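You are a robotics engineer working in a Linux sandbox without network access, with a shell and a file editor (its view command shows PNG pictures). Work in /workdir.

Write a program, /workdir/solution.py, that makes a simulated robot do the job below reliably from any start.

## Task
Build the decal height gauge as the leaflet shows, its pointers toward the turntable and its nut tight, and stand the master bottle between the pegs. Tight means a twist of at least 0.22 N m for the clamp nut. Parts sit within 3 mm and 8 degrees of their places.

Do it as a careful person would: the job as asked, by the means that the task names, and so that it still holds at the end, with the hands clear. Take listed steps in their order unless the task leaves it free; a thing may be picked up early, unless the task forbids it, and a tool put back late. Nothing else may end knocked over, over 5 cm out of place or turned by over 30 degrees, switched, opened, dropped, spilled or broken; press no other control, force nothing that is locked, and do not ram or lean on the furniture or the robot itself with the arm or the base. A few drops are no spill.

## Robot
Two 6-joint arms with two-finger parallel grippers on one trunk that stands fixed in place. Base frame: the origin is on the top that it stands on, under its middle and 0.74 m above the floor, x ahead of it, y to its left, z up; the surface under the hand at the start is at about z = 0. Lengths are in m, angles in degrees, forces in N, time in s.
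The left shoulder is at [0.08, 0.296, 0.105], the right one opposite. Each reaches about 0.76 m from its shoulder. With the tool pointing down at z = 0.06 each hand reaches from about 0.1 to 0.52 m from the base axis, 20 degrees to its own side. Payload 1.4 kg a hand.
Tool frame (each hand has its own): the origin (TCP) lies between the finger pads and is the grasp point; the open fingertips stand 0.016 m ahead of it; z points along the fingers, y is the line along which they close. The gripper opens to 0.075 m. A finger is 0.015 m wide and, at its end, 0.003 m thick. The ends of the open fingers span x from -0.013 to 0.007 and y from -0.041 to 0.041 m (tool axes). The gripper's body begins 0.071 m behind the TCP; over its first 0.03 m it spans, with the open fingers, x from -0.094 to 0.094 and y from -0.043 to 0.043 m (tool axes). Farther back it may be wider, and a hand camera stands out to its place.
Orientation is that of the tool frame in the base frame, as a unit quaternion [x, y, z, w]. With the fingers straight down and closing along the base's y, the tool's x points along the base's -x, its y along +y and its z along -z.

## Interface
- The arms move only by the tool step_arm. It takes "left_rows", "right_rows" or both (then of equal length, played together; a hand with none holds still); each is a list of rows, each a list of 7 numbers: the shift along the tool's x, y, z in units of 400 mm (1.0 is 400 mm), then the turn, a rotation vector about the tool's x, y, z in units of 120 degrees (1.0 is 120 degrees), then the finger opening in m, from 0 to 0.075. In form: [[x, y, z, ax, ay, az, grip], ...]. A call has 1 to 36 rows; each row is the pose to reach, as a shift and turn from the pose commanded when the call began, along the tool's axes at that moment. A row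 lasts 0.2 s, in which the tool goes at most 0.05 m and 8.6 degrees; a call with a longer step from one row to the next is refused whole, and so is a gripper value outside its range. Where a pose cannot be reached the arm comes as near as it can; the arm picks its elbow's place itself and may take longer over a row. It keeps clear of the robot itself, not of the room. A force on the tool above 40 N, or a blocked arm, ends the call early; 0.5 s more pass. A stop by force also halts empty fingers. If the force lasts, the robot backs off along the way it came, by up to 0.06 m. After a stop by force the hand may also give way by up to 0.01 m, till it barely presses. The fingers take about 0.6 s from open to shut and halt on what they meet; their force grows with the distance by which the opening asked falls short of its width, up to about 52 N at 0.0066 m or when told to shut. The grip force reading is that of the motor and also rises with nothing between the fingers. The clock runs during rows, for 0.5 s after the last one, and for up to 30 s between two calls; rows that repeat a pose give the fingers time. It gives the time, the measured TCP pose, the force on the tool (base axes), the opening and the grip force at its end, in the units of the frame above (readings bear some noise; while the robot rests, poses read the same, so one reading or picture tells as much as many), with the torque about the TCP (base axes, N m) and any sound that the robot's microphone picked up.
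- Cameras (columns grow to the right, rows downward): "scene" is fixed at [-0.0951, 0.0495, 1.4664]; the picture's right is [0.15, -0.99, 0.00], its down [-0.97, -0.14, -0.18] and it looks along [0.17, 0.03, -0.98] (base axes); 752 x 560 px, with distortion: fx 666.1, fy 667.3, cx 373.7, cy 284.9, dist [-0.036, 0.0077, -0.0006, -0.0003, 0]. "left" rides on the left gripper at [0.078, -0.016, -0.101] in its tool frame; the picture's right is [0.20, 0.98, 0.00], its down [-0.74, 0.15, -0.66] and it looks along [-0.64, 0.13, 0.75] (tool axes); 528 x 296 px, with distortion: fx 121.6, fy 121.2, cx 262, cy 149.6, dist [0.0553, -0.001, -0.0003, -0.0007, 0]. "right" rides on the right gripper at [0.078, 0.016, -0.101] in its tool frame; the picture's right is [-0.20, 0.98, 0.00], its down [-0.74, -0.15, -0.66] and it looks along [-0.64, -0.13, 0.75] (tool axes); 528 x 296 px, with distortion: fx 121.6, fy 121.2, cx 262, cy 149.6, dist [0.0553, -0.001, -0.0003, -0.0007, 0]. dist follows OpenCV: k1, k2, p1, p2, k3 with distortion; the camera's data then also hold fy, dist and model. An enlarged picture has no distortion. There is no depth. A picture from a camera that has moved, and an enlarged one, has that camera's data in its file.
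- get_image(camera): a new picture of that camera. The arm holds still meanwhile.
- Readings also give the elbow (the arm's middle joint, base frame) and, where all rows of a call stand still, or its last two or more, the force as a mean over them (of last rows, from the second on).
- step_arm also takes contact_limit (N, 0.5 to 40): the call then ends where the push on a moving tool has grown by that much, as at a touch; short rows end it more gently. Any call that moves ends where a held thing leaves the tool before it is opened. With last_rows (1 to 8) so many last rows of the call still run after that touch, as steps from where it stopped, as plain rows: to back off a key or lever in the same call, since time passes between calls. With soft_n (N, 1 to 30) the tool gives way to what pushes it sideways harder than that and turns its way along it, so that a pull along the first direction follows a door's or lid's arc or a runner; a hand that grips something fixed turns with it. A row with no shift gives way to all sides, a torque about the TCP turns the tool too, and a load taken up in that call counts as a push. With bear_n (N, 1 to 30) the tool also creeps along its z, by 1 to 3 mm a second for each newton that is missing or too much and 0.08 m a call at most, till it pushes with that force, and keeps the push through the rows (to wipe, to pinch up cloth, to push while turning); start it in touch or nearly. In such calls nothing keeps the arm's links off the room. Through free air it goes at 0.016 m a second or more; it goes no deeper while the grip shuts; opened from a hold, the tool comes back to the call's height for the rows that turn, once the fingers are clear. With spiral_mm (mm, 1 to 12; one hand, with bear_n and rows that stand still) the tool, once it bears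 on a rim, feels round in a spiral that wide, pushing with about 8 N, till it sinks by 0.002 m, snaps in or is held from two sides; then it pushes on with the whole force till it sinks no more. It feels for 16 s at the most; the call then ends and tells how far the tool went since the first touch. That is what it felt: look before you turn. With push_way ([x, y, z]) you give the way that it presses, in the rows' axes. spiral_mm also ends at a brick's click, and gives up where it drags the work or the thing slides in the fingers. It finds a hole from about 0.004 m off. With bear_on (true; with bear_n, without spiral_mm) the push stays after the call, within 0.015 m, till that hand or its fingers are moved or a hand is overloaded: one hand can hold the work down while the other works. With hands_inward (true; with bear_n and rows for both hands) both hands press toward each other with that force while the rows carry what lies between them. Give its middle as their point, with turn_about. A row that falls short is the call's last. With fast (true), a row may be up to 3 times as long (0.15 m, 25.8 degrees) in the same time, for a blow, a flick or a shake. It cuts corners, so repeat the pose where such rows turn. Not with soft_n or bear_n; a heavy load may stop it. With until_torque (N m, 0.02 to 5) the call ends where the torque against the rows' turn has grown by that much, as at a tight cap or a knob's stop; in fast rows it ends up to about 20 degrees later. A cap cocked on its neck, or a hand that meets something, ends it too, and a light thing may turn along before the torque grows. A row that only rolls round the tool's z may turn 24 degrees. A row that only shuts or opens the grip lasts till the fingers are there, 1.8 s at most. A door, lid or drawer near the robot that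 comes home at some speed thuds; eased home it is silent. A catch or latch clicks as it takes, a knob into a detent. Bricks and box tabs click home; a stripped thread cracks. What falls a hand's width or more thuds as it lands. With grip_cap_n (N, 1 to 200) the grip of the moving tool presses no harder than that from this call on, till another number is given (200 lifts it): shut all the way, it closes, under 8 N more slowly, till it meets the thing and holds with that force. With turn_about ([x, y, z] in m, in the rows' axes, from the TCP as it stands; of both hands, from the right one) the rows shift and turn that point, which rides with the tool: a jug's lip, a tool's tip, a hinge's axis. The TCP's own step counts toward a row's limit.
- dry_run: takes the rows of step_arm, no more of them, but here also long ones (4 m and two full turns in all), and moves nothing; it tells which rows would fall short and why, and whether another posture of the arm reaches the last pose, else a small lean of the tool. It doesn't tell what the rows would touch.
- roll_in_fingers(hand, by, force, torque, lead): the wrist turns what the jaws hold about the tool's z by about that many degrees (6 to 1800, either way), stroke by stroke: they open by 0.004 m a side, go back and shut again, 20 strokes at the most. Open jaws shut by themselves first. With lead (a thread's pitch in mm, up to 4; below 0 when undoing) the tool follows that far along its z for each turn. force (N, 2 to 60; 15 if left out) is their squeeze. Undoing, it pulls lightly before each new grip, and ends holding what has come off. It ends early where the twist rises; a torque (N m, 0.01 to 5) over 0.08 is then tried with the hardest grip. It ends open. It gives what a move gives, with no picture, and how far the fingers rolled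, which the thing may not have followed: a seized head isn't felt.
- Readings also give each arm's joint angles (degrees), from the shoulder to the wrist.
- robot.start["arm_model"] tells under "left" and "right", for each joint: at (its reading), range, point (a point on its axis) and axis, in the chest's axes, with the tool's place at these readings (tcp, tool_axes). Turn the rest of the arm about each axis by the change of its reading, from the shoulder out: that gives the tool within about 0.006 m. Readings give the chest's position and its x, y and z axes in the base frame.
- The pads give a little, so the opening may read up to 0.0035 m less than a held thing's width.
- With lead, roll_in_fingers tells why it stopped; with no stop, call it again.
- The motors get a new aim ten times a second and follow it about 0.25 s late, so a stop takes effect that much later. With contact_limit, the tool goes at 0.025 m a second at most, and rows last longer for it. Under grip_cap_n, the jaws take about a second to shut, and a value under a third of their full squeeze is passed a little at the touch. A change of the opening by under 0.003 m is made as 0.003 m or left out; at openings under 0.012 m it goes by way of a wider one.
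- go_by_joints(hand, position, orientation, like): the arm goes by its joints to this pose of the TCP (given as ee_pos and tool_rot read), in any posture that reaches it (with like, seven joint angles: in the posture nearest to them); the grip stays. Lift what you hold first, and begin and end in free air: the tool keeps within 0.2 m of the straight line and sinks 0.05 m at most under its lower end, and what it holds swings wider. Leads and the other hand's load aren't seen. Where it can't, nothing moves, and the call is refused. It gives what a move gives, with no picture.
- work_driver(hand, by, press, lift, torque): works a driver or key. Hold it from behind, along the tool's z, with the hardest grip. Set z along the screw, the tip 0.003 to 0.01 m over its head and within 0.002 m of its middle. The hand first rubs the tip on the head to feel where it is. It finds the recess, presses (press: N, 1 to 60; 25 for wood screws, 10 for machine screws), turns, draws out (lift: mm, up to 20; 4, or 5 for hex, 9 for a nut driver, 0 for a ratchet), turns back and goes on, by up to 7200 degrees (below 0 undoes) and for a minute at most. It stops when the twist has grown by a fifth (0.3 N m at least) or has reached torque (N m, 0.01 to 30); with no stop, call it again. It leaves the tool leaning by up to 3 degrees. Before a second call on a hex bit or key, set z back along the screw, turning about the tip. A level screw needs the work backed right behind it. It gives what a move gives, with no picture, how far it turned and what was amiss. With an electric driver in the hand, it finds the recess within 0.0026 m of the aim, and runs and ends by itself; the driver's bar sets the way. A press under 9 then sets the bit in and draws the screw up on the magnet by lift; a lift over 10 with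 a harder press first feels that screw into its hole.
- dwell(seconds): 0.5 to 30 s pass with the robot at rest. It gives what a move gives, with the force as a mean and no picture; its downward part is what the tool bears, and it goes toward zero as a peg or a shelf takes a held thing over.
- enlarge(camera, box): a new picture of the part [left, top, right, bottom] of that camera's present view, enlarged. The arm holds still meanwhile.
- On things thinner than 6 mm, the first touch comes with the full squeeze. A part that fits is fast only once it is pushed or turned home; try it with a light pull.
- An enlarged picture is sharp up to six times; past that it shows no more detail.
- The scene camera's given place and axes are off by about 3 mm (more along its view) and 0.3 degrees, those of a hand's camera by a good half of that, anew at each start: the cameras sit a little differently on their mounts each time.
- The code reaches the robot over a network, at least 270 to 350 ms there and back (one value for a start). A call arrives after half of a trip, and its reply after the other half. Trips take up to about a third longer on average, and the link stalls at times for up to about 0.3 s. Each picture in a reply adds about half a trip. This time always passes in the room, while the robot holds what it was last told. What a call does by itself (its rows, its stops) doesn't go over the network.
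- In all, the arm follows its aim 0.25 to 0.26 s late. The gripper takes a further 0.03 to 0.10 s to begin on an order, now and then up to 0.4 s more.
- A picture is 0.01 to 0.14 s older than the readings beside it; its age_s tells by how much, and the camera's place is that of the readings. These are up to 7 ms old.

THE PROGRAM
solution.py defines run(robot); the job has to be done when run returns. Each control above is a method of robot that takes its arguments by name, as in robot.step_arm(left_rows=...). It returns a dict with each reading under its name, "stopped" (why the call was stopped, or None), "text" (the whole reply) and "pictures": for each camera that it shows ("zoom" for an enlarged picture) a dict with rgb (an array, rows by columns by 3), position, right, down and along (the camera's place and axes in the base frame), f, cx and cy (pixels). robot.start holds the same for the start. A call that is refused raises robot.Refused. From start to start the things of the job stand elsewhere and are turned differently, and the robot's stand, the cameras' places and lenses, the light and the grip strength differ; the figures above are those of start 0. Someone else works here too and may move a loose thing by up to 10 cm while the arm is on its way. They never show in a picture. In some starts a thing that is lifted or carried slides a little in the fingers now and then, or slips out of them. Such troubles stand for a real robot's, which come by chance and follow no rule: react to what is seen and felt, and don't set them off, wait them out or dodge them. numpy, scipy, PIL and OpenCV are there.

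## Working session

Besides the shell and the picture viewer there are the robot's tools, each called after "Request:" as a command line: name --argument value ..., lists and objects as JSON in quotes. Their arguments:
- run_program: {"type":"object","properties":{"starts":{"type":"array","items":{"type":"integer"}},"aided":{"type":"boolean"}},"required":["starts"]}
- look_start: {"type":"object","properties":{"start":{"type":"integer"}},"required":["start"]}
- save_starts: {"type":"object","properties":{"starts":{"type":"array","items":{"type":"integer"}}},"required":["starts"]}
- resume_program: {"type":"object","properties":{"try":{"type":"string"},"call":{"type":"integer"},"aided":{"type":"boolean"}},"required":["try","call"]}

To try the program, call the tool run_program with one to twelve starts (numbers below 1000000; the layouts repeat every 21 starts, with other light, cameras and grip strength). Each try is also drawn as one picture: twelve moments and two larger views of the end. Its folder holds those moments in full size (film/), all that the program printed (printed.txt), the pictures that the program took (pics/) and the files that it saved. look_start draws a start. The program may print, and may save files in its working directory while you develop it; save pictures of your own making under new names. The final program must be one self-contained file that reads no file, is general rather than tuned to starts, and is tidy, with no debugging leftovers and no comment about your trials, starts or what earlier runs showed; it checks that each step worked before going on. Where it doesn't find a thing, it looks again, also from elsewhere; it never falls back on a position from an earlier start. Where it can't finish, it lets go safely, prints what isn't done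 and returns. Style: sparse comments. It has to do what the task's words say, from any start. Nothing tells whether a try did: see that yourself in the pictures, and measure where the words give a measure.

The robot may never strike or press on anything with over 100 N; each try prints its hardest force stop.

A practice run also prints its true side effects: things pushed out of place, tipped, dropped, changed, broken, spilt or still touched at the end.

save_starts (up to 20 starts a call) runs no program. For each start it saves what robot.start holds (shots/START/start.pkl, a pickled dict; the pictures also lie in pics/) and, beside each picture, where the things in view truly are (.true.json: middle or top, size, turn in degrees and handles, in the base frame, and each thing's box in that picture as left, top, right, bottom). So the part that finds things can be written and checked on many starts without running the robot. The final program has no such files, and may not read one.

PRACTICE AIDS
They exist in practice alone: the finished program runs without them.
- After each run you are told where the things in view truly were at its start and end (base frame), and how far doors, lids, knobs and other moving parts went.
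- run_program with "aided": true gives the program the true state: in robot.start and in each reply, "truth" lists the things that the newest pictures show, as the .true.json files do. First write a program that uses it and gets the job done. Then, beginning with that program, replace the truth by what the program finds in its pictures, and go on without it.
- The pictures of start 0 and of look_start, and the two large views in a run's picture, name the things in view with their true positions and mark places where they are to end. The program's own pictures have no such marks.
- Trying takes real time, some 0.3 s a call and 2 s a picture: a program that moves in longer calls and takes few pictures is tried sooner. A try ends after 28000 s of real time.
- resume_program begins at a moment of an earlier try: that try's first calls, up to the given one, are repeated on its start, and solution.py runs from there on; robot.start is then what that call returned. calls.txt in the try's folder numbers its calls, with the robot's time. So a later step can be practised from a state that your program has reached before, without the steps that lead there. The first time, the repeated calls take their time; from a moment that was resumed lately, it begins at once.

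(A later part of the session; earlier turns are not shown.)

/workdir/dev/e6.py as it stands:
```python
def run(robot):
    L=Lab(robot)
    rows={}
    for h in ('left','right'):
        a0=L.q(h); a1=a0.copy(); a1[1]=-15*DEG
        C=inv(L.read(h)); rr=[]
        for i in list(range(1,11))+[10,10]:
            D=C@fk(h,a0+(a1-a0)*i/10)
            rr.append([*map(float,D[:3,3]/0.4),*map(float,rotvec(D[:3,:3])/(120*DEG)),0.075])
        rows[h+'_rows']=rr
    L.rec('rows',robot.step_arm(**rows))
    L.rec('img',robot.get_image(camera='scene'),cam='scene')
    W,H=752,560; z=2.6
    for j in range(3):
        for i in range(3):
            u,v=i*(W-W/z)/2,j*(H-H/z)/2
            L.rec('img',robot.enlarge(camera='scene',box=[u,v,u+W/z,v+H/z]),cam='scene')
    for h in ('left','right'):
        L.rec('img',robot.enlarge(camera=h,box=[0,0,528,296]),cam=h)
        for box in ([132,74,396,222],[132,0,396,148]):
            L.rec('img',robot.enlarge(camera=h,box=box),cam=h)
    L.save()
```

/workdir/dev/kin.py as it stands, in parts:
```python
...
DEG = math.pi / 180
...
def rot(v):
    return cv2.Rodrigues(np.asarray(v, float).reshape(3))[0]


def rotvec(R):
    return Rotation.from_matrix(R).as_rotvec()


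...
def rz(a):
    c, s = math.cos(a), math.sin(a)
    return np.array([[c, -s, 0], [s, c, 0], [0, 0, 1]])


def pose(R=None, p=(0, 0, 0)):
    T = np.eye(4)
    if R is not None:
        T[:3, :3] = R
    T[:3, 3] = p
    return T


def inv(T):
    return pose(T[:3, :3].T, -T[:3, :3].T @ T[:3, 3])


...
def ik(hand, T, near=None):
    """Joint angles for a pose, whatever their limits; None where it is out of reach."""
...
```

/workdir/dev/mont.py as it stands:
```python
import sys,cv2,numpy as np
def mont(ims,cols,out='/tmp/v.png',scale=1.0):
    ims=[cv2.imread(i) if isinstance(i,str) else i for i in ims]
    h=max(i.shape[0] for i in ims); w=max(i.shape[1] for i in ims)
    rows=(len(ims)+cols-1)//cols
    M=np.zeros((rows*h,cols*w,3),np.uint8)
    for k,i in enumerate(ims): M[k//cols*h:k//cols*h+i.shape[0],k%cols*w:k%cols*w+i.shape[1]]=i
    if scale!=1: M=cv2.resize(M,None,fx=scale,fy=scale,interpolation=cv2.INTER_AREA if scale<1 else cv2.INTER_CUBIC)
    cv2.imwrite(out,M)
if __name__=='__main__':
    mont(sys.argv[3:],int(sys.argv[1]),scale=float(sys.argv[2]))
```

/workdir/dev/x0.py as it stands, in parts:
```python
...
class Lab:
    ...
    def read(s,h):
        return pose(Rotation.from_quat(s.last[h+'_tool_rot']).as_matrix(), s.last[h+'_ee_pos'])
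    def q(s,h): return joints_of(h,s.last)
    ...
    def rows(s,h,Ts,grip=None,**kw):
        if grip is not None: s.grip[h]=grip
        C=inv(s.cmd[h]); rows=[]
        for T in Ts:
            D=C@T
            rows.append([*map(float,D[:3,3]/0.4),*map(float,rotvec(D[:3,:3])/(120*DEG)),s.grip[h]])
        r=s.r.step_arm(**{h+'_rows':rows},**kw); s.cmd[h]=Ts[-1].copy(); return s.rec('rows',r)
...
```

```bash
cd /workdir; ls runs/009_start6/pics | head -40; python dev/mont.py 2 1.0 shots/6/pics/000_scene.png runs/009_start6/pics/002_scene.png runs/009_start6/pics/005_zoom.png shots/6/pics/000_right.png; python - <<'EOF'
import pickle,sys
sys.path.insert(0,'dev')
import numpy as np
np.set_printoptions(precision=3,suppress=True,linewidth=170)
for s in list(range(15))+[36,16,38,18,19,20]:
    st=pickle.load(open(f'shots/{s}/start.pkl','rb'))
    print(s,st['left_ee_pos'],st['left_joint angles'],st['right_ee_pos'],st['right_joint angles'])
l=pickle.load(open('runs/009_start6/log.pkl','rb'))
print(l[0]['r']['text'])
EOF
```

```text
000_left.json
000_left.png
000_right.json
000_right.png
000_scene.json
000_scene.png
002_scene.json
002_scene.png
003_zoom.json
003_zoom.png
004_zoom.json
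004_zoom.png
005_zoom.json
005_zoom.png
006_zoom.json
006_zoom.png
007_zoom.json
007_zoom.png
008_zoom.json
008_zoom.png
009_zoom.json
009_zoom.png
010_zoom.json
010_zoom.png
011_zoom.json
011_zoom.png
012_zoom.json
012_zoom.png
014_zoom.json
014_zoom.png
015_zoom.json
015_zoom.png
016_zoom.json
016_zoom.png
017_zoom.json
017_zoom.png
018_zoom.json
018_zoom.png
0 [0.3883, 0.2198, 0.132] [11.9, 25.3, 0.0, 72.1, 83.2, 89.4, 11.5] [0.3982, -0.295, 0.1218] [0.4, 26.0, 0.0, 73.5, 81.7, 89.4, 0.8]
1 [0.3978, 0.2947, 0.1146] [0.5, 25.2, 0.0, 76.2, 79.2, 89.4, 0.8] [0.3976, -0.2942, 0.1219] [0.5, 25.8, 0.0, 73.7, 81.6, 89.3, 0.5]
2 [0.3978, 0.294, 0.1112] [0.5, 25.2, 0.0, 77.0, 78.5, 89.2, 0.9] [0.3102, -0.2942, 0.1825] [0.8, -20.9, 0.0, 110.5, 60.9, 89.5, 0.9]
3 [0.3058, 0.2945, 0.1156] [0.7, 4.3, 0.0, 102.3, 73.8, 89.3, 0.9] [0.3085, -0.2947, 0.1777] [0.7, -20.6, 0.0, 111.2, 60.9, 89.5, 0.9]
4 [0.3984, 0.295, 0.1447] [0.4, 25.8, 0.0, 68.4, 86.0, 89.3, 0.8] [0.3106, -0.2954, 0.1824] [0.7, -20.8, 0.0, 110.5, 60.9, 89.6, 0.8]
5 [0.389, 0.2239, 0.1296] [11.8, 25.0, 0.0, 73.0, 82.5, 90.5, 11.5] [0.398, -0.2937, 0.1231] [0.6, 25.3, 0.0, 74.1, 81.1, 89.2, 0.8]
6 [0.3981, 0.2942, 0.1226] [0.5, 25.4, 0.0, 74.0, 81.2, 89.3, 0.8] [0.3098, -0.2961, 0.1301] [0.5, -22.5, 0.0, 123.4, 49.9, 89.6, 0.8]
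7 [0.3984, 0.2945, 0.1163] [0.5, 25.3, 0.0, 75.6, 79.7, 89.4, 0.8] [0.3979, -0.2948, 0.122] [0.5, 25.9, 0.0, 73.5, 81.7, 89.4, 0.7]
8 [0.3991, 0.2999, 0.1246] [-0.1, 26.3, 0.0, 72.4, 82.7, 90.0, 0.9] [0.3982, -0.2939, 0.1177] [0.6, 25.2, 0.0, 75.4, 79.9, 89.3, 0.9]
9 [0.3061, 0.2948, 0.116] [0.6, 4.4, 0.0, 102.2, 73.9, 89.3, 0.9] [0.3974, -0.2951, 0.1221] [0.4, 25.9, 0.0, 73.5, 81.9, 89.3, 0.7]
10 [0.3973, 0.294, 0.1176] [0.6, 25.3, 0.0, 75.4, 80.1, 89.3, 0.7] [0.3096, -0.2945, 0.2931] [0.8, -9.4, 0.0, 74.0, 86.6, 89.5, 0.9]
11 [0.3976, 0.294, 0.1174] [0.6, 25.2, 0.0, 75.5, 79.9, 89.4, 0.8] [0.398, -0.2946, 0.1243] [0.5, 25.6, 0.0, 73.5, 81.7, 89.3, 0.8]
12 [0.3973, 0.2949, 0.1144] [0.5, 25.2, 0.0, 76.2, 79.3, 89.4, 0.7] [0.3975, -0.2945, 0.122] [0.5, 26.0, 0.0, 73.5, 81.8, 89.3, 0.9]
13 [0.2, 0.6199, 0.1278] [-59.9, 19.8, 0.0, 80.6, 77.6, 90.5, -59.0] [0.3987, -0.2949, 0.122] [0.5, 26.0, 0.0, 73.5, 81.7, 89.3, 0.8]
14 [0.16, 0.5429, 0.1278] [-59.2, 2.0, 0.0, 101.9, 75.7, 90.4, -58.3] [0.3977, -0.2948, 0.1221] [0.5, 25.8, 0.0, 73.7, 81.6, 89.5, 0.8]
36 [0.187, 0.6247, 0.1294] [-62.2, 19.2, 0.0, 81.0, 77.6, 90.2, -61.3] [0.398, -0.295, 0.1222] [0.4, 25.9, 0.0, 73.5, 81.7, 89.3, 0.7]
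16 [0.3979, 0.2953, 0.1133] [0.4, 25.2, 0.0, 76.5, 78.9, 89.4, 0.8] [0.3986, -0.2954, 0.1221] [0.4, 26.0, 0.0, 73.4, 81.7, 89.5, 0.9]
38 [0.1594, 0.5408, 0.1434] [-59.1, 2.1, 0.0, 98.3, 79.8, 90.2, -58.5] [0.3978, -0.2954, 0.1225] [0.4, 25.9, 0.0, 73.4, 81.9, 89.5, 0.8]
18 [0.3024, 0.2425, 0.1794] [10.0, -21.0, 0.0, 111.3, 60.8, 87.5, 10.1] [0.3976, -0.2945, 0.1306] [0.5, 24.5, 0.0, 73.3, 81.9, 89.3, 0.9]
19 [0.3987, 0.2946, 0.1276] [0.5, 25.2, 0.0, 73.2, 81.8, 89.4, 0.7] [0.3991, -0.2955, 0.1263] [0.4, 26.4, 0.0, 71.9, 83.0, 89.4, 0.4]
20 [0.3976, 0.2937, 0.1248] [0.6, 25.4, 0.0, 73.6, 81.7, 89.3, 0.7] [0.31, -0.2942, 0.1819] [0.8, -20.9, 0.0, 110.6, 60.9, 89.4, 0.9]
time_s: 3.1
left_ee_pos: [0.3135, 0.2929, 0.3225]
left_tool_rot: [0.002, 0.94, -0.012, 0.341]
left_force: [-1.0, 1.1, -2.1]
left_mean force: [-0.51, 1.13, -2.8]
left_ft_torque: [-0.03, -0.05, -0.08]
left_finger_gap: 0.0751
left_gripper_force: 0.1
left_joint angles: [0.9, -15.1, 0.0, 74.9, 80.3, 89.2, 1.0]
left_elbow: [0.011, 0.3012, 0.3599]
right_ee_pos: [0.311, -0.2974, 0.1045]
right_tool_rot: [0.001, 0.98, 0.001, 0.199]
right_force: [-4.9, 1.5, 1.4]
right_mean force: [-4.63, 1.39, 1.7]
right_ft_torque: [-0.29, -0.54, -0.06]
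right_finger_gap: 0.0748
right_gripper_force: 0.0
right_joint angles: [0.6, -16.3, 0.0, 123.6, 49.6, 90.2, 0.7]
right_elbow: [0.0059, -0.3009, 0.3578]
left joints allow a turn about the tool's z of: [130.0, -120.0]
right joints allow a turn about the tool's z of: [120.0, -130.0]
chest position: [0.0002, 0.0001, 0.1052]
chest axes: [[1.0, 0.0, 0.0001], [0.0, 1.0, 0.0], [-0.0001, 0.0, 1.0]]
```

View /tmp/v.png

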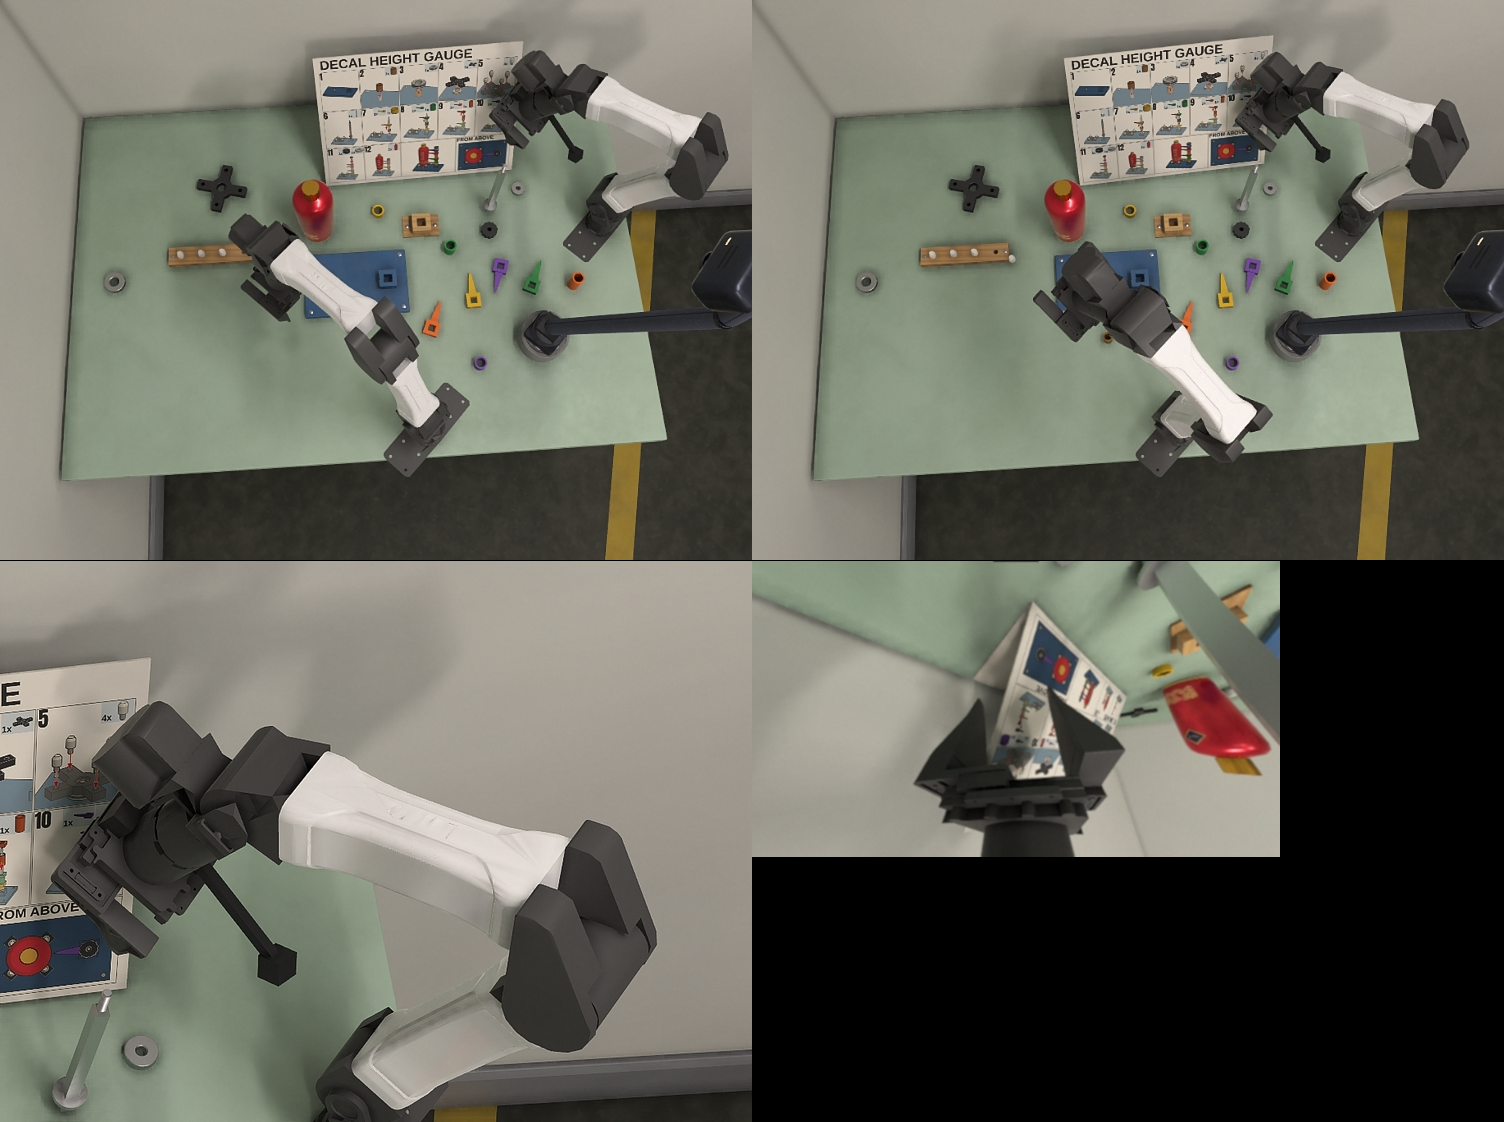

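```bash
cd /workdir/dev; python - <<'EOF'
s=open('e6.py').read()
old=s[s.index("        a0=L.q(h)"):s.index("        rows[h+'_rows']=rr")]
new='''        a0=L.q(h); T0=L.read(h); C=inv(T0); rr=[]; t=0
        side=rz(a0[0])[:,1]
        for i in list(range(1,11))+[10,10]:
            p=T0[:3,3].copy(); p[2]+=(max(0.31,p[2])-p[2])*i/10
            while True:
                T=pose(rot(-side*t)@T0[:3,:3],p); a=ik(h,T,a0)
                if a[3]<max(85*DEG,a0[3])+1e-3: break
                t+=0.5*DEG
            D=C@T
            rr.append([*map(float,D[:3,3]/0.4),*map(float,rotvec(D[:3,:3])/(120*DEG)),0.075])
        print(h,t/DEG,a/DEG)
'''
open('e6.py','w').write(s.replace(old,new))
EOF
cat kin.py x0.py e6.py > ../solution.py
```

```text
(no output)
```

Request:
run_program --starts '[11,12,13,14,36,16,38,18,19,20]'

```text
start 11: the program ran to its end; ended at 11 s after 17 calls; force stops 0; side effects: none; picture: runs/010_start11/film.png
truly, at the start (base frame, m): bronze bush middle [0.043, -0.06, 0.011], turned 3.0 degrees; thrust bearing middle [0.297, 0.197, 0.006], turned 4.0 degrees; turntable cross middle [0.152, -0.125, 0.007], turned -175.0 degrees; centring peg middle [0.38, 0.203, 0.017], turned -90.0 degrees; centring peg middle [0.38, 0.158, 0.017], turned -90.0 degrees; centring peg middle [0.38, 0.113, 0.017], turned -90.0 degrees; centring peg middle [0.38, 0.068, 0.017], turned -90.0 degrees; square column middle [0.12, -0.375, 0.103], turned 174.0 degrees; yellow spacer middle [0.12, -0.567, 0.008], turned -24.0 degrees; yellow pointer middle [0.249, -0.413, 0.006], turned -164.0 degrees; green spacer middle [0.227, -0.65, 0.014], turned -105.0 degrees; green pointer middle [0.244, -0.566, 0.006], turned -168.0 degrees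; orange spacer middle [0.311, -0.298, 0.023], turned -162.0 degrees; orange pointer middle [0.325, -0.345, 0.006], turned -180.0 degrees; purple spacer middle [0.437, -0.592, 0.01], turned -3.0 degrees; purple pointer middle [0.35, -0.497, 0.006], turned -167.0 degrees
truly, at the end (base frame, m): bronze bush middle [0.043, -0.06, 0.011], turned 3.0 degrees; thrust bearing middle [0.297, 0.197, 0.006], turned 4.0 degrees; turntable cross middle [0.152, -0.125, 0.007], turned -175.0 degrees; centring peg middle [0.38, 0.203, 0.017], turned -90.0 degrees; centring peg middle [0.38, 0.158, 0.017], turned -90.0 degrees; centring peg middle [0.38, 0.113, 0.017], turned -90.0 degrees; centring peg middle [0.38, 0.068, 0.017], turned -90.0 degrees; square column middle [0.12, -0.375, 0.103], turned 174.0 degrees; yellow spacer middle [0.12, -0.567, 0.008], turned -24.0 degrees; yellow pointer middle [0.249, -0.413, 0.006], turned -164.0 degrees; green spacer middle [0.227, -0.65, 0.014], turned -105.0 degrees; green pointer middle [0.244, -0.566, 0.006], turned -168.0 degrees; orange spacer middle [0.311, -0.298, 0.023], turned -162.0 degrees; orange pointer middle [0.325, -0.345, 0.006], turned -180.0 degrees; purple spacer middle [0.437, -0.592, 0.01], turned -3.0 degrees; purple pointer middle [0.35, -0.497, 0.006], turned -167.0 degrees
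left 34.000000000000036 [ -0.63075717   7.34537784 -35.32467678  84.54482514  -0.56136031
  -0.85147676]
right 34.000000000000036 [  0.46867271   7.7492841  -35.9178118   84.96295228   0.69437702
   0.80702178]

start 12: the program ran to its end; ended at 12 s after 17 calls; force stops 0; side effects: none; picture: runs/010_start12/film.png
truly, at the start (base frame, m): bronze bush middle [0.469, -0.25, 0.011], turned -8.0 degrees; thrust bearing middle [0.287, 0.013, 0.006], turned -89.0 degrees; turntable cross middle [0.158, -0.007, 0.007], turned 178.0 degrees; centring peg middle [0.38, 0.158, 0.017], turned -90.0 degrees; centring peg middle [0.38, 0.113, 0.017], turned -90.0 degrees; centring peg middle [0.38, 0.068, 0.017], turned -90.0 degrees; square column middle [0.163, -0.195, 0.103], turned 85.0 degrees; yellow spacer middle [0.055, -0.479, 0.008], turned -21.0 degrees; yellow pointer middle [0.29, -0.397, 0.006], turned -173.0 degrees; green spacer middle [0.428, -0.158, 0.014], turned -66.0 degrees; green pointer middle [0.264, -0.555, 0.006], turned 174.0 degrees; orange spacer middle [0.486, -0.538, 0.023], turned 70.0 degrees; orange pointer middle [0.325, -0.334, 0.006], turned -177.0 degrees; purple spacer middle [0.2, -0.318, 0.01], turned 124.0 degrees; purple pointer middle [0.45, -0.435, 0.006], turned 6.0 degrees; thick washer middle [0.098, -0.541, 0.005], turned 17.0 degrees
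truly, at the end (base frame, m): bronze bush middle [0.469, -0.25, 0.011], turned -8.0 degrees; thrust bearing middle [0.287, 0.013, 0.006], turned -89.0 degrees; turntable cross middle [0.158, -0.007, 0.007], turned 178.0 degrees; centring peg middle [0.25, 0.317, 0.014], turned -167.0 degrees; centring peg middle [0.38, 0.158, 0.017], turned -90.0 degrees; centring peg middle [0.38, 0.113, 0.017], turned -90.0 degrees; centring peg middle [0.38, 0.068, 0.017], turned -90.0 degrees; square column middle [0.163, -0.195, 0.103], turned 85.0 degrees; yellow spacer middle [0.055, -0.479, 0.008], turned -21.0 degrees; yellow pointer middle [0.29, -0.397, 0.006], turned -173.0 degrees; green spacer middle [0.428, -0.158, 0.014], turned -66.0 degrees; orange spacer middle [0.486, -0.538, 0.023], turned 70.0 degrees; orange pointer middle [0.325, -0.334, 0.006], turned -177.0 degrees; purple spacer middle [0.2, -0.318, 0.01], turned 124.0 degrees; purple pointer middle [0.45, -0.435, 0.006], turned 6.0 degrees; thick washer middle [0.098, -0.541, 0.005], turned 17.0 degrees
left 34.000000000000036 [ -0.4908518    7.42344718 -35.4760655   84.7341065   -0.57250953
  -0.71434314]
right 34.500000000000036 [  0.52500165   7.56914158 -35.68360276  84.8673451    0.57225358
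   0.97199948]

start 13: the program ran to its end; ended at 12 s after 17 calls; force stops 0; side effects: none; picture: runs/010_start13/film.png
truly, at the start (base frame, m): bronze bush middle [0.209, 0.357, 0.011], turned -165.0 degrees; thrust bearing middle [0.248, 0.425, 0.006], turned -18.0 degrees; turntable cross middle [0.181, 0.619, 0.007], turned 122.0 degrees; centring peg middle [0.38, 0.603, 0.017], turned -90.0 degrees; centring peg middle [0.38, 0.558, 0.017], turned -90.0 degrees; centring peg middle [0.38, 0.513, 0.017], turned -90.0 degrees; centring peg middle [0.352, 0.404, 0.014], turned -121.0 degrees; square column middle [0.176, 0.098, 0.103], turned -170.0 degrees; yellow spacer middle [0.322, -0.174, 0.008], turned 46.0 degrees; yellow pointer middle [0.285, -0.016, 0.006], turned -170.0 degrees; green spacer middle [0.49, 0.102, 0.014], turned -57.0 degrees; green pointer middle [0.267, -0.121, 0.006], turned -172.0 degrees; orange spacer middle [0.425, -0.143, 0.023], turned 39.0 degrees; orange pointer middle [0.323, 0.062, 0.006], turned -121.0 degrees; purple spacer middle [0.475, 0.054, 0.01], turned -85.0 degrees; purple pointer middle [0.325, -0.069, 0.006], turned -180.0 degrees
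truly, at the end (base frame, m): bronze bush middle [0.209, 0.357, 0.011], turned -165.0 degrees; thrust bearing middle [0.248, 0.425, 0.006], turned -18.0 degrees; turntable cross middle [0.181, 0.619, 0.007], turned 122.0 degrees; centring peg middle [0.38, 0.603, 0.017], turned -90.0 degrees; centring peg middle [0.38, 0.558, 0.017], turned -90.0 degrees; centring peg middle [0.38, 0.513, 0.017], turned -90.0 degrees; centring peg middle [0.352, 0.404, 0.014], turned -121.0 degrees; square column middle [0.176, 0.098, 0.103], turned -170.0 degrees; yellow spacer middle [0.322, -0.174, 0.008], turned 46.0 degrees; yellow pointer middle [0.285, -0.016, 0.006], turned -170.0 degrees; green spacer middle [0.49, 0.102, 0.014], turned -57.0 degrees; green pointer middle [0.267, -0.121, 0.006], turned -172.0 degrees; orange spacer middle [0.425, -0.143, 0.023], turned 39.0 degrees; orange pointer middle [0.323, 0.062, 0.006], turned -121.0 degrees; purple spacer middle [0.475, 0.054, 0.01], turned -85.0 degrees; purple pointer middle [0.325, -0.069, 0.006], turned -180.0 degrees
left 29.00000000000003 [ 59.89949264   5.95055699 -31.46020799  84.44297039   0.5680095
  58.8814683 ]
right 34.500000000000036 [  0.41585096   7.71260738 -35.79541009  84.72156787   0.71017689
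   0.75585051]

start 14: the program ran to its end; ended at 12 s after 17 calls; force stops 0; side effects: none; picture: runs/010_start14/film.png
truly, at the start (base frame, m): bronze bush middle [0.227, 0.466, 0.011], turned -110.0 degrees; thrust bearing middle [0.502, 0.628, 0.006], turned 105.0 degrees; turntable cross middle [0.201, 0.621, 0.007], turned -113.0 degrees; centring peg middle [0.38, 0.603, 0.017], turned -90.0 degrees; centring peg middle [0.38, 0.558, 0.017], turned -90.0 degrees; centring peg middle [0.38, 0.513, 0.017], turned -90.0 degrees; centring peg middle [0.438, 0.366, 0.014], turned -133.0 degrees; square column middle [0.211, 0.124, 0.103], turned -132.0 degrees; yellow spacer middle [0.089, 0.104, 0.008], turned -30.0 degrees; yellow pointer middle [0.342, -0.012, 0.006], turned -161.0 degrees; green spacer middle [0.243, 0.407, 0.014], turned -31.0 degrees; green pointer middle [0.416, -0.144, 0.006], turned 151.0 degrees; orange spacer middle [0.207, -0.147, 0.023], turned 94.0 degrees; orange pointer middle [0.299, 0.069, 0.006], turned -173.0 degrees; purple spacer middle [0.13, 0.217, 0.01], turned 155.0 degrees; purple pointer middle [0.213, -0.012, 0.006], turned -8.0 degrees
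truly, at the end (base frame, m): bronze bush middle [0.227, 0.466, 0.011], turned -110.0 degrees; thrust bearing middle [0.502, 0.628, 0.006], turned 105.0 degrees; turntable cross middle [0.201, 0.621, 0.007], turned -113.0 degrees; centring peg middle [0.38, 0.603, 0.017], turned -90.0 degrees; centring peg middle [0.38, 0.558, 0.017], turned -90.0 degrees; centring peg middle [0.38, 0.513, 0.017], turned -90.0 degrees; centring peg middle [0.438, 0.366, 0.014], turned -133.0 degrees; square column middle [0.211, 0.124, 0.103], turned -132.0 degrees; yellow spacer middle [0.089, 0.104, 0.008], turned -30.0 degrees; yellow pointer middle [0.342, -0.012, 0.006], turned -161.0 degrees; green spacer middle [0.243, 0.407, 0.014], turned -31.0 degrees; green pointer middle [0.416, -0.144, 0.006], turned 151.0 degrees; orange spacer middle [0.207, -0.147, 0.023], turned 94.0 degrees; orange pointer middle [0.299, 0.069, 0.006], turned -173.0 degrees; purple spacer middle [0.13, 0.217, 0.01], turned 155.0 degrees; purple pointer middle [0.213, -0.012, 0.006], turned -8.0 degrees
left 31.500000000000032 [ 59.14691835 -12.83874493 -13.90473397  84.97094669   0.45173139
  58.23633142]
right 34.500000000000036 [  0.54254844   7.46736126 -35.50750059  84.68026545   0.45766937
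   0.87731725]

start 36: the program ran to its end; ended at 12 s after 17 calls; force stops 0; side effects: none; picture: runs/010_start36/film.png
truly, at the start (base frame, m): bronze bush middle [0.243, 0.499, 0.011], turned -118.0 degrees; thrust bearing middle [0.551, 0.443, 0.006], turned 0.0 degrees; turntable cross middle [0.237, 0.609, 0.007], turned 62.0 degrees; centring peg middle [0.365, 0.64, 0.014], turned 116.0 degrees; centring peg middle [0.38, 0.558, 0.017], turned -90.0 degrees; centring peg middle [0.38, 0.513, 0.017], turned -90.0 degrees; centring peg middle [0.374, 0.431, 0.014], turned 54.0 degrees; square column middle [0.25, 0.396, 0.103], turned -103.0 degrees; yellow spacer middle [0.467, 0.206, 0.008], turned -84.0 degrees; yellow pointer middle [0.217, 0.064, 0.006], turned 123.0 degrees; green spacer middle [0.171, 0.248, 0.014], turned -147.0 degrees; green pointer middle [0.291, -0.018, 0.006], turned -177.0 degrees; orange spacer middle [0.229, -0.182, 0.023], turned -83.0 degrees; orange pointer middle [0.337, 0.076, 0.006], turned -179.0 degrees; purple spacer middle [0.34, -0.219, 0.01], turned -112.0 degrees; purple pointer middle [0.356, -0.108, 0.006], turned 3.0 degrees
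truly, at the end (base frame, m): bronze bush middle [0.243, 0.499, 0.011], turned -118.0 degrees; thrust bearing middle [0.551, 0.443, 0.006], turned 0.0 degrees; turntable cross middle [0.237, 0.609, 0.007], turned 62.0 degrees; centring peg middle [0.365, 0.64, 0.014], turned 116.0 degrees; centring peg middle [0.38, 0.558, 0.017], turned -90.0 degrees; centring peg middle [0.38, 0.513, 0.017], turned -90.0 degrees; centring peg middle [0.374, 0.431, 0.014], turned 54.0 degrees; square column middle [0.25, 0.396, 0.103], turned -103.0 degrees; yellow spacer middle [0.467, 0.206, 0.008], turned -84.0 degrees; yellow pointer middle [0.217, 0.064, 0.006], turned 123.0 degrees; green spacer middle [0.171, 0.248, 0.014], turned -147.0 degrees; green pointer middle [0.291, -0.018, 0.006], turned -177.0 degrees; orange spacer middle [0.229, -0.182, 0.023], turned -83.0 degrees; orange pointer middle [0.337, 0.076, 0.006], turned -179.0 degrees; purple spacer middle [0.34, -0.219, 0.01], turned -112.0 degrees; purple pointer middle [0.356, -0.108, 0.006], turned 3.0 degrees
left 28.50000000000003 [ 62.20618384   5.75010716 -31.22836182  84.72775082   0.1605007
  61.29033758]
right 34.500000000000036 [  0.41069718   7.69282082 -35.83028264  84.89093741   0.69103733
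   0.74417409]

start 16: the program ran to its end; ended at 10 s after 17 calls; force stops 0; side effects: none; picture: runs/010_start16/film.png
truly, at the start (base frame, m): bronze bush middle [0.293, 0.141, 0.011], turned -34.0 degrees; thrust bearing middle [0.503, 0.08, 0.006], turned 96.0 degrees; turntable cross middle [0.199, 0.121, 0.007], turned -68.0 degrees; centring peg middle [0.414, 0.263, 0.014], turned -72.0 degrees; centring peg middle [0.38, 0.158, 0.017], turned -90.0 degrees; centring peg middle [0.38, 0.113, 0.017], turned -90.0 degrees; centring peg middle [0.38, 0.068, 0.017], turned -90.0 degrees; square column middle [0.231, -0.383, 0.103], turned -23.0 degrees; yellow spacer middle [0.136, -0.497, 0.008], turned -68.0 degrees; yellow pointer middle [0.317, -0.416, 0.006], turned -174.0 degrees; green spacer middle [0.289, -0.329, 0.014], turned 162.0 degrees; green pointer middle [0.29, -0.575, 0.006], turned 16.0 degrees; orange spacer middle [0.119, -0.17, 0.023], turned -168.0 degrees; orange pointer middle [0.43, -0.244, 0.006], turned -173.0 degrees; purple spacer middle [0.366, -0.515, 0.01], turned 104.0 degrees; purple pointer middle [0.292, -0.498, 0.006], turned -157.0 degrees
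truly, at the end (base frame, m): bronze bush middle [0.293, 0.141, 0.011], turned -34.0 degrees; thrust bearing middle [0.503, 0.08, 0.006], turned 96.0 degrees; turntable cross middle [0.199, 0.121, 0.007], turned -68.0 degrees; centring peg middle [0.414, 0.263, 0.014], turned -72.0 degrees; centring peg middle [0.38, 0.158, 0.017], turned -90.0 degrees; centring peg middle [0.38, 0.113, 0.017], turned -90.0 degrees; centring peg middle [0.38, 0.068, 0.017], turned -90.0 degrees; square column middle [0.231, -0.383, 0.103], turned -23.0 degrees; yellow spacer middle [0.136, -0.497, 0.008], turned -68.0 degrees; yellow pointer middle [0.317, -0.416, 0.006], turned -174.0 degrees; green pointer middle [0.29, -0.575, 0.006], turned 16.0 degrees; orange spacer middle [0.119, -0.17, 0.023], turned -168.0 degrees; orange pointer middle [0.43, -0.244, 0.006], turned -173.0 degrees; purple spacer middle [0.366, -0.515, 0.01], turned 104.0 degrees; purple pointer middle [0.292, -0.498, 0.006], turned -157.0 degrees; thick washer middle [0.058, -0.484, 0.005], turned 151.0 degrees
left 34.000000000000036 [ -0.41517375   7.41698279 -35.41018678  84.56027719  -0.57589366
  -0.75523292]
right 34.500000000000036 [  0.45154633   7.6903244  -35.77245584  84.72300253   0.45728631
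   0.78674278]

start 38: the program ran to its end; ended at 11 s after 17 calls; force stops 0; side effects: none; picture: runs/010_start38/film.png
truly, at the start (base frame, m): bronze bush middle [0.207, 0.517, 0.011], turned -164.0 degrees; thrust bearing middle [0.27, 0.41, 0.006], turned -154.0 degrees; turntable cross middle [0.536, 0.489, 0.007], turned -24.0 degrees; centring peg middle [0.38, 0.603, 0.017], turned -90.0 degrees; centring peg middle [0.38, 0.558, 0.017], turned -90.0 degrees; centring peg middle [0.38, 0.513, 0.017], turned -90.0 degrees; centring peg middle [0.38, 0.468, 0.017], turned -90.0 degrees; square column middle [0.207, 0.198, 0.103], turned -160.0 degrees; yellow spacer middle [0.375, -0.061, 0.008], turned -5.0 degrees; yellow pointer middle [0.219, 0.038, 0.006], turned -172.0 degrees; green spacer middle [0.35, 0.416, 0.014], turned -63.0 degrees; green pointer middle [0.287, -0.123, 0.006], turned -180.0 degrees; orange spacer middle [0.127, 0.059, 0.023], turned 2.0 degrees; orange pointer middle [0.332, 0.074, 0.006], turned -162.0 degrees; purple spacer middle [0.172, -0.149, 0.01], turned 128.0 degrees; purple pointer middle [0.266, -0.058, 0.006], turned -165.0 degrees
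truly, at the end (base frame, m): bronze bush middle [0.207, 0.517, 0.011], turned -164.0 degrees; thrust bearing middle [0.27, 0.41, 0.006], turned -154.0 degrees; turntable cross middle [0.536, 0.489, 0.007], turned -24.0 degrees; centring peg middle [0.38, 0.603, 0.017], turned -90.0 degrees; centring peg middle [0.38, 0.558, 0.017], turned -90.0 degrees; centring peg middle [0.38, 0.513, 0.017], turned -90.0 degrees; centring peg middle [0.38, 0.468, 0.017], turned -90.0 degrees; square column middle [0.207, 0.198, 0.103], turned -160.0 degrees; yellow spacer middle [0.375, -0.061, 0.008], turned -5.0 degrees; yellow pointer middle [0.219, 0.038, 0.006], turned -172.0 degrees; green spacer middle [0.35, 0.416, 0.014], turned -63.0 degrees; green pointer middle [0.287, -0.123, 0.006], turned -180.0 degrees; orange spacer middle [0.127, 0.059, 0.023], turned 2.0 degrees; orange pointer middle [0.332, 0.074, 0.006], turned -162.0 degrees; purple spacer middle [0.172, -0.149, 0.01], turned 128.0 degrees; purple pointer middle [0.266, -0.058, 0.006], turned -165.0 degrees
left 32.00000000000003 [ 59.08788651 -13.32878162 -13.53486791  85.04170584   0.31018388
  58.51904815]
right 34.500000000000036 [  0.45251538   7.645616   -35.77740173  84.88722546   0.45743793
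   0.78693936]

start 18: the program ran to its end; ended at 11 s after 17 calls; force stops 0; side effects: none; picture: runs/010_start18/film.png
truly, at the start (base frame, m): bronze bush middle [0.034, -0.076, 0.011], turned 30.0 degrees; thrust bearing middle [0.208, 0.092, 0.006], turned 36.0 degrees; turntable cross middle [-0.193, 0.019, 0.007], turned 153.0 degrees; centring peg middle [-0.016, 0.2, 0.017], turned -45.0 degrees; centring peg middle [0.016, 0.168, 0.017], turned -45.0 degrees; centring peg middle [0.048, 0.136, 0.017], turned -45.0 degrees; centring peg middle [0.08, 0.104, 0.017], turned -45.0 degrees; square column middle [0.429, -0.116, 0.103], turned 111.0 degrees; yellow spacer middle [0.225, -0.338, 0.008], turned -159.0 degrees; yellow pointer middle [0.349, -0.304, 0.006], turned -116.0 degrees; green spacer middle [0.55, -0.246, 0.014], turned -19.0 degrees; green pointer middle [0.506, -0.345, 0.006], turned 158.0 degrees; orange spacer middle [0.363, -0.481, 0.023], turned -118.0 degrees; orange pointer middle [0.315, -0.229, 0.006], turned -142.0 degrees; purple spacer middle [0.182, -0.312, 0.01], turned -65.0 degrees; purple pointer middle [0.408, -0.334, 0.006], turned 43.0 degrees
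truly, at the end (base frame, m): bronze bush middle [0.034, -0.076, 0.011], turned 30.0 degrees; thrust bearing middle [0.208, 0.092, 0.006], turned 36.0 degrees; turntable cross middle [-0.193, 0.019, 0.007], turned 153.0 degrees; centring peg middle [-0.016, 0.2, 0.017], turned -45.0 degrees; centring peg middle [0.016, 0.168, 0.017], turned -45.0 degrees; centring peg middle [0.048, 0.136, 0.017], turned -45.0 degrees; centring peg middle [0.08, 0.104, 0.017], turned -45.0 degrees; square column middle [0.429, -0.116, 0.103], turned 111.0 degrees; yellow spacer middle [0.225, -0.338, 0.008], turned -159.0 degrees; yellow pointer middle [0.349, -0.304, 0.006], turned -116.0 degrees; green spacer middle [0.55, -0.246, 0.014], turned -19.0 degrees; green pointer middle [0.506, -0.345, 0.006], turned 158.0 degrees; orange spacer middle [0.363, -0.481, 0.023], turned -118.0 degrees; purple spacer middle [0.182, -0.312, 0.01], turned -65.0 degrees; purple pointer middle [0.408, -0.334, 0.006], turned 43.0 degrees; thick washer middle [0.135, -0.433, 0.005], turned 85.0 degrees
left 5.0 [ -9.91027085 -12.11043135 -16.52740274  84.73822654  -2.49174682
 -10.07985299]
right 33.000000000000036 [  0.47567263   7.45213445 -35.490815    84.68647084   0.68171131
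   0.93567092]

start 19: the program ran to its end; ended at 11 s after 17 calls; force stops 0; side effects: none; picture: runs/010_start19/film.png
truly, at the start (base frame, m): bronze bush middle [0.385, -0.178, 0.011], turned -107.0 degrees; thrust bearing middle [0.426, -0.007, 0.006], turned -118.0 degrees; turntable cross middle [0.525, 0.056, 0.007], turned -81.0 degrees; centring peg middle [0.38, 0.203, 0.017], turned -90.0 degrees; centring peg middle [0.38, 0.158, 0.017], turned -90.0 degrees; centring peg middle [0.38, 0.113, 0.017], turned -90.0 degrees; centring peg middle [0.38, 0.068, 0.017], turned -90.0 degrees; square column middle [0.481, -0.507, 0.103], turned 29.0 degrees; yellow spacer middle [0.465, -0.24, 0.008], turned -7.0 degrees; yellow pointer middle [0.225, -0.318, 0.006], turned 156.0 degrees; green spacer middle [0.322, -0.298, 0.014], turned 157.0 degrees; green pointer middle [0.24, -0.418, 0.006], turned 177.0 degrees; orange spacer middle [0.183, -0.121, 0.023], turned -25.0 degrees; orange pointer middle [0.341, -0.355, 0.006], turned -177.0 degrees; purple spacer middle [0.483, -0.428, 0.01], turned -10.0 degrees; purple pointer middle [0.273, -0.495, 0.006], turned 148.0 degrees
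truly, at the end (base frame, m): bronze bush middle [0.385, -0.178, 0.011], turned -107.0 degrees; thrust bearing middle [0.426, -0.007, 0.006], turned -118.0 degrees; turntable cross middle [0.525, 0.056, 0.007], turned -81.0 degrees; centring peg middle [0.38, 0.203, 0.017], turned -90.0 degrees; centring peg middle [0.38, 0.158, 0.017], turned -90.0 degrees; centring peg middle [0.38, 0.113, 0.017], turned -90.0 degrees; centring peg middle [0.38, 0.068, 0.017], turned -90.0 degrees; square column middle [0.481, -0.507, 0.103], turned 29.0 degrees; yellow spacer middle [0.465, -0.24, 0.008], turned -7.0 degrees; yellow pointer middle [0.225, -0.318, 0.006], turned 156.0 degrees; green spacer middle [0.322, -0.298, 0.014], turned 157.0 degrees; green pointer middle [0.24, -0.418, 0.006], turned 177.0 degrees; orange pointer middle [0.341, -0.355, 0.006], turned -177.0 degrees; purple spacer middle [0.483, -0.428, 0.01], turned -10.0 degrees; purple pointer middle [0.273, -0.495, 0.006], turned 148.0 degrees; thick washer middle [0.484, -0.364, 0.005], turned 37.0 degrees
left 33.500000000000036 [ -0.53916957   7.82825933 -35.97717887  84.87160292  -0.56050174
  -0.7627754 ]
right 34.500000000000036 [  0.42231285   7.97192885 -36.1665774   84.95088858   0.57940768
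   0.41514214]

start 20: the program ran to its end; ended at 12 s after 17 calls; force stops 0; side effects: none; picture: runs/010_start20/film.png
truly, at the start (base frame, m): thrust bearing middle [0.685, 0.197, 0.006], turned 98.0 degrees; turntable cross middle [0.548, 0.446, 0.007], turned -57.0 degrees; centring peg middle [0.701, 0.478, 0.014], turned -11.0 degrees; centring peg middle [0.663, 0.338, 0.017], turned -135.0 degrees; centring peg middle [0.631, 0.306, 0.017], turned -135.0 degrees; centring peg middle [0.531, 0.213, 0.007], turned 114.0 degrees; square column middle [0.504, 0.206, 0.103], turned -138.0 degrees; yellow spacer middle [0.243, -0.206, 0.008], turned -94.0 degrees; yellow pointer middle [0.145, 0.034, 0.006], turned 142.0 degrees; green spacer middle [-0.016, -0.084, 0.014], turned -48.0 degrees; green pointer middle [0.165, -0.169, 0.006], turned 115.0 degrees; orange spacer middle [0.176, 0.118, 0.023], turned 41.0 degrees; orange pointer middle [0.243, 0.035, 0.006], turned 112.0 degrees; purple spacer middle [0.011, 0.149, 0.01], turned 45.0 degrees; purple pointer middle [0.197, -0.102, 0.006], turned 117.0 degrees; thick washer middle [0.33, -0.137, 0.005], turned 78.0 degrees
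truly, at the end (base frame, m): bronze bush middle [0.246, 0.267, 0.011], turned -3.0 degrees; thrust bearing middle [0.685, 0.197, 0.006], turned 98.0 degrees; turntable cross middle [0.548, 0.446, 0.007], turned -57.0 degrees; centring peg middle [0.701, 0.478, 0.014], turned -11.0 degrees; centring peg middle [0.663, 0.338, 0.017], turned -135.0 degrees; centring peg middle [0.631, 0.306, 0.017], turned -135.0 degrees; centring peg middle [0.531, 0.213, 0.007], turned 114.0 degrees; square column middle [0.504, 0.206, 0.103], turned -138.0 degrees; yellow spacer middle [0.243, -0.206, 0.008], turned -94.0 degrees; yellow pointer middle [0.145, 0.034, 0.006], turned 142.0 degrees; green spacer middle [-0.016, -0.084, 0.014], turned -48.0 degrees; green pointer middle [0.165, -0.169, 0.006], turned 115.0 degrees; orange spacer middle [0.176, 0.118, 0.023], turned 41.0 degrees; orange pointer middle [0.243, 0.035, 0.006], turned 112.0 degrees; purple spacer middle [0.011, 0.149, 0.01], turned 45.0 degrees; purple pointer middle [0.197, -0.102, 0.006], turned 117.0 degrees
left 34.000000000000036 [ -0.63733532   7.49891805 -35.56291568  84.74323719  -0.68001818
  -0.74318102]
right 4.5 [  0.74772296 -11.71645848 -17.01839963  84.78869036   0.63215484
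   0.91456205]
```

```bash
cd /workdir; python dev/mont.py 2 1.0 runs/010_start11/pics/002_scene.png runs/010_start19/pics/002_scene.png runs/009_start8/pics/002_scene.png runs/009_start5/pics/002_scene.png; python - <<'EOF'
import pickle
t=pickle.load(open('dev/true.pkl','rb'))
print(type(t), list(t)[:30]); print(t[1] if isinstance(t,dict) else t[0])
EOF
```

```text
<class 'dict'> ['006_start0', '006_start21']Traceback (most recent call last):
  File "<stdin>", line 3, in <module>
KeyError: 1
```

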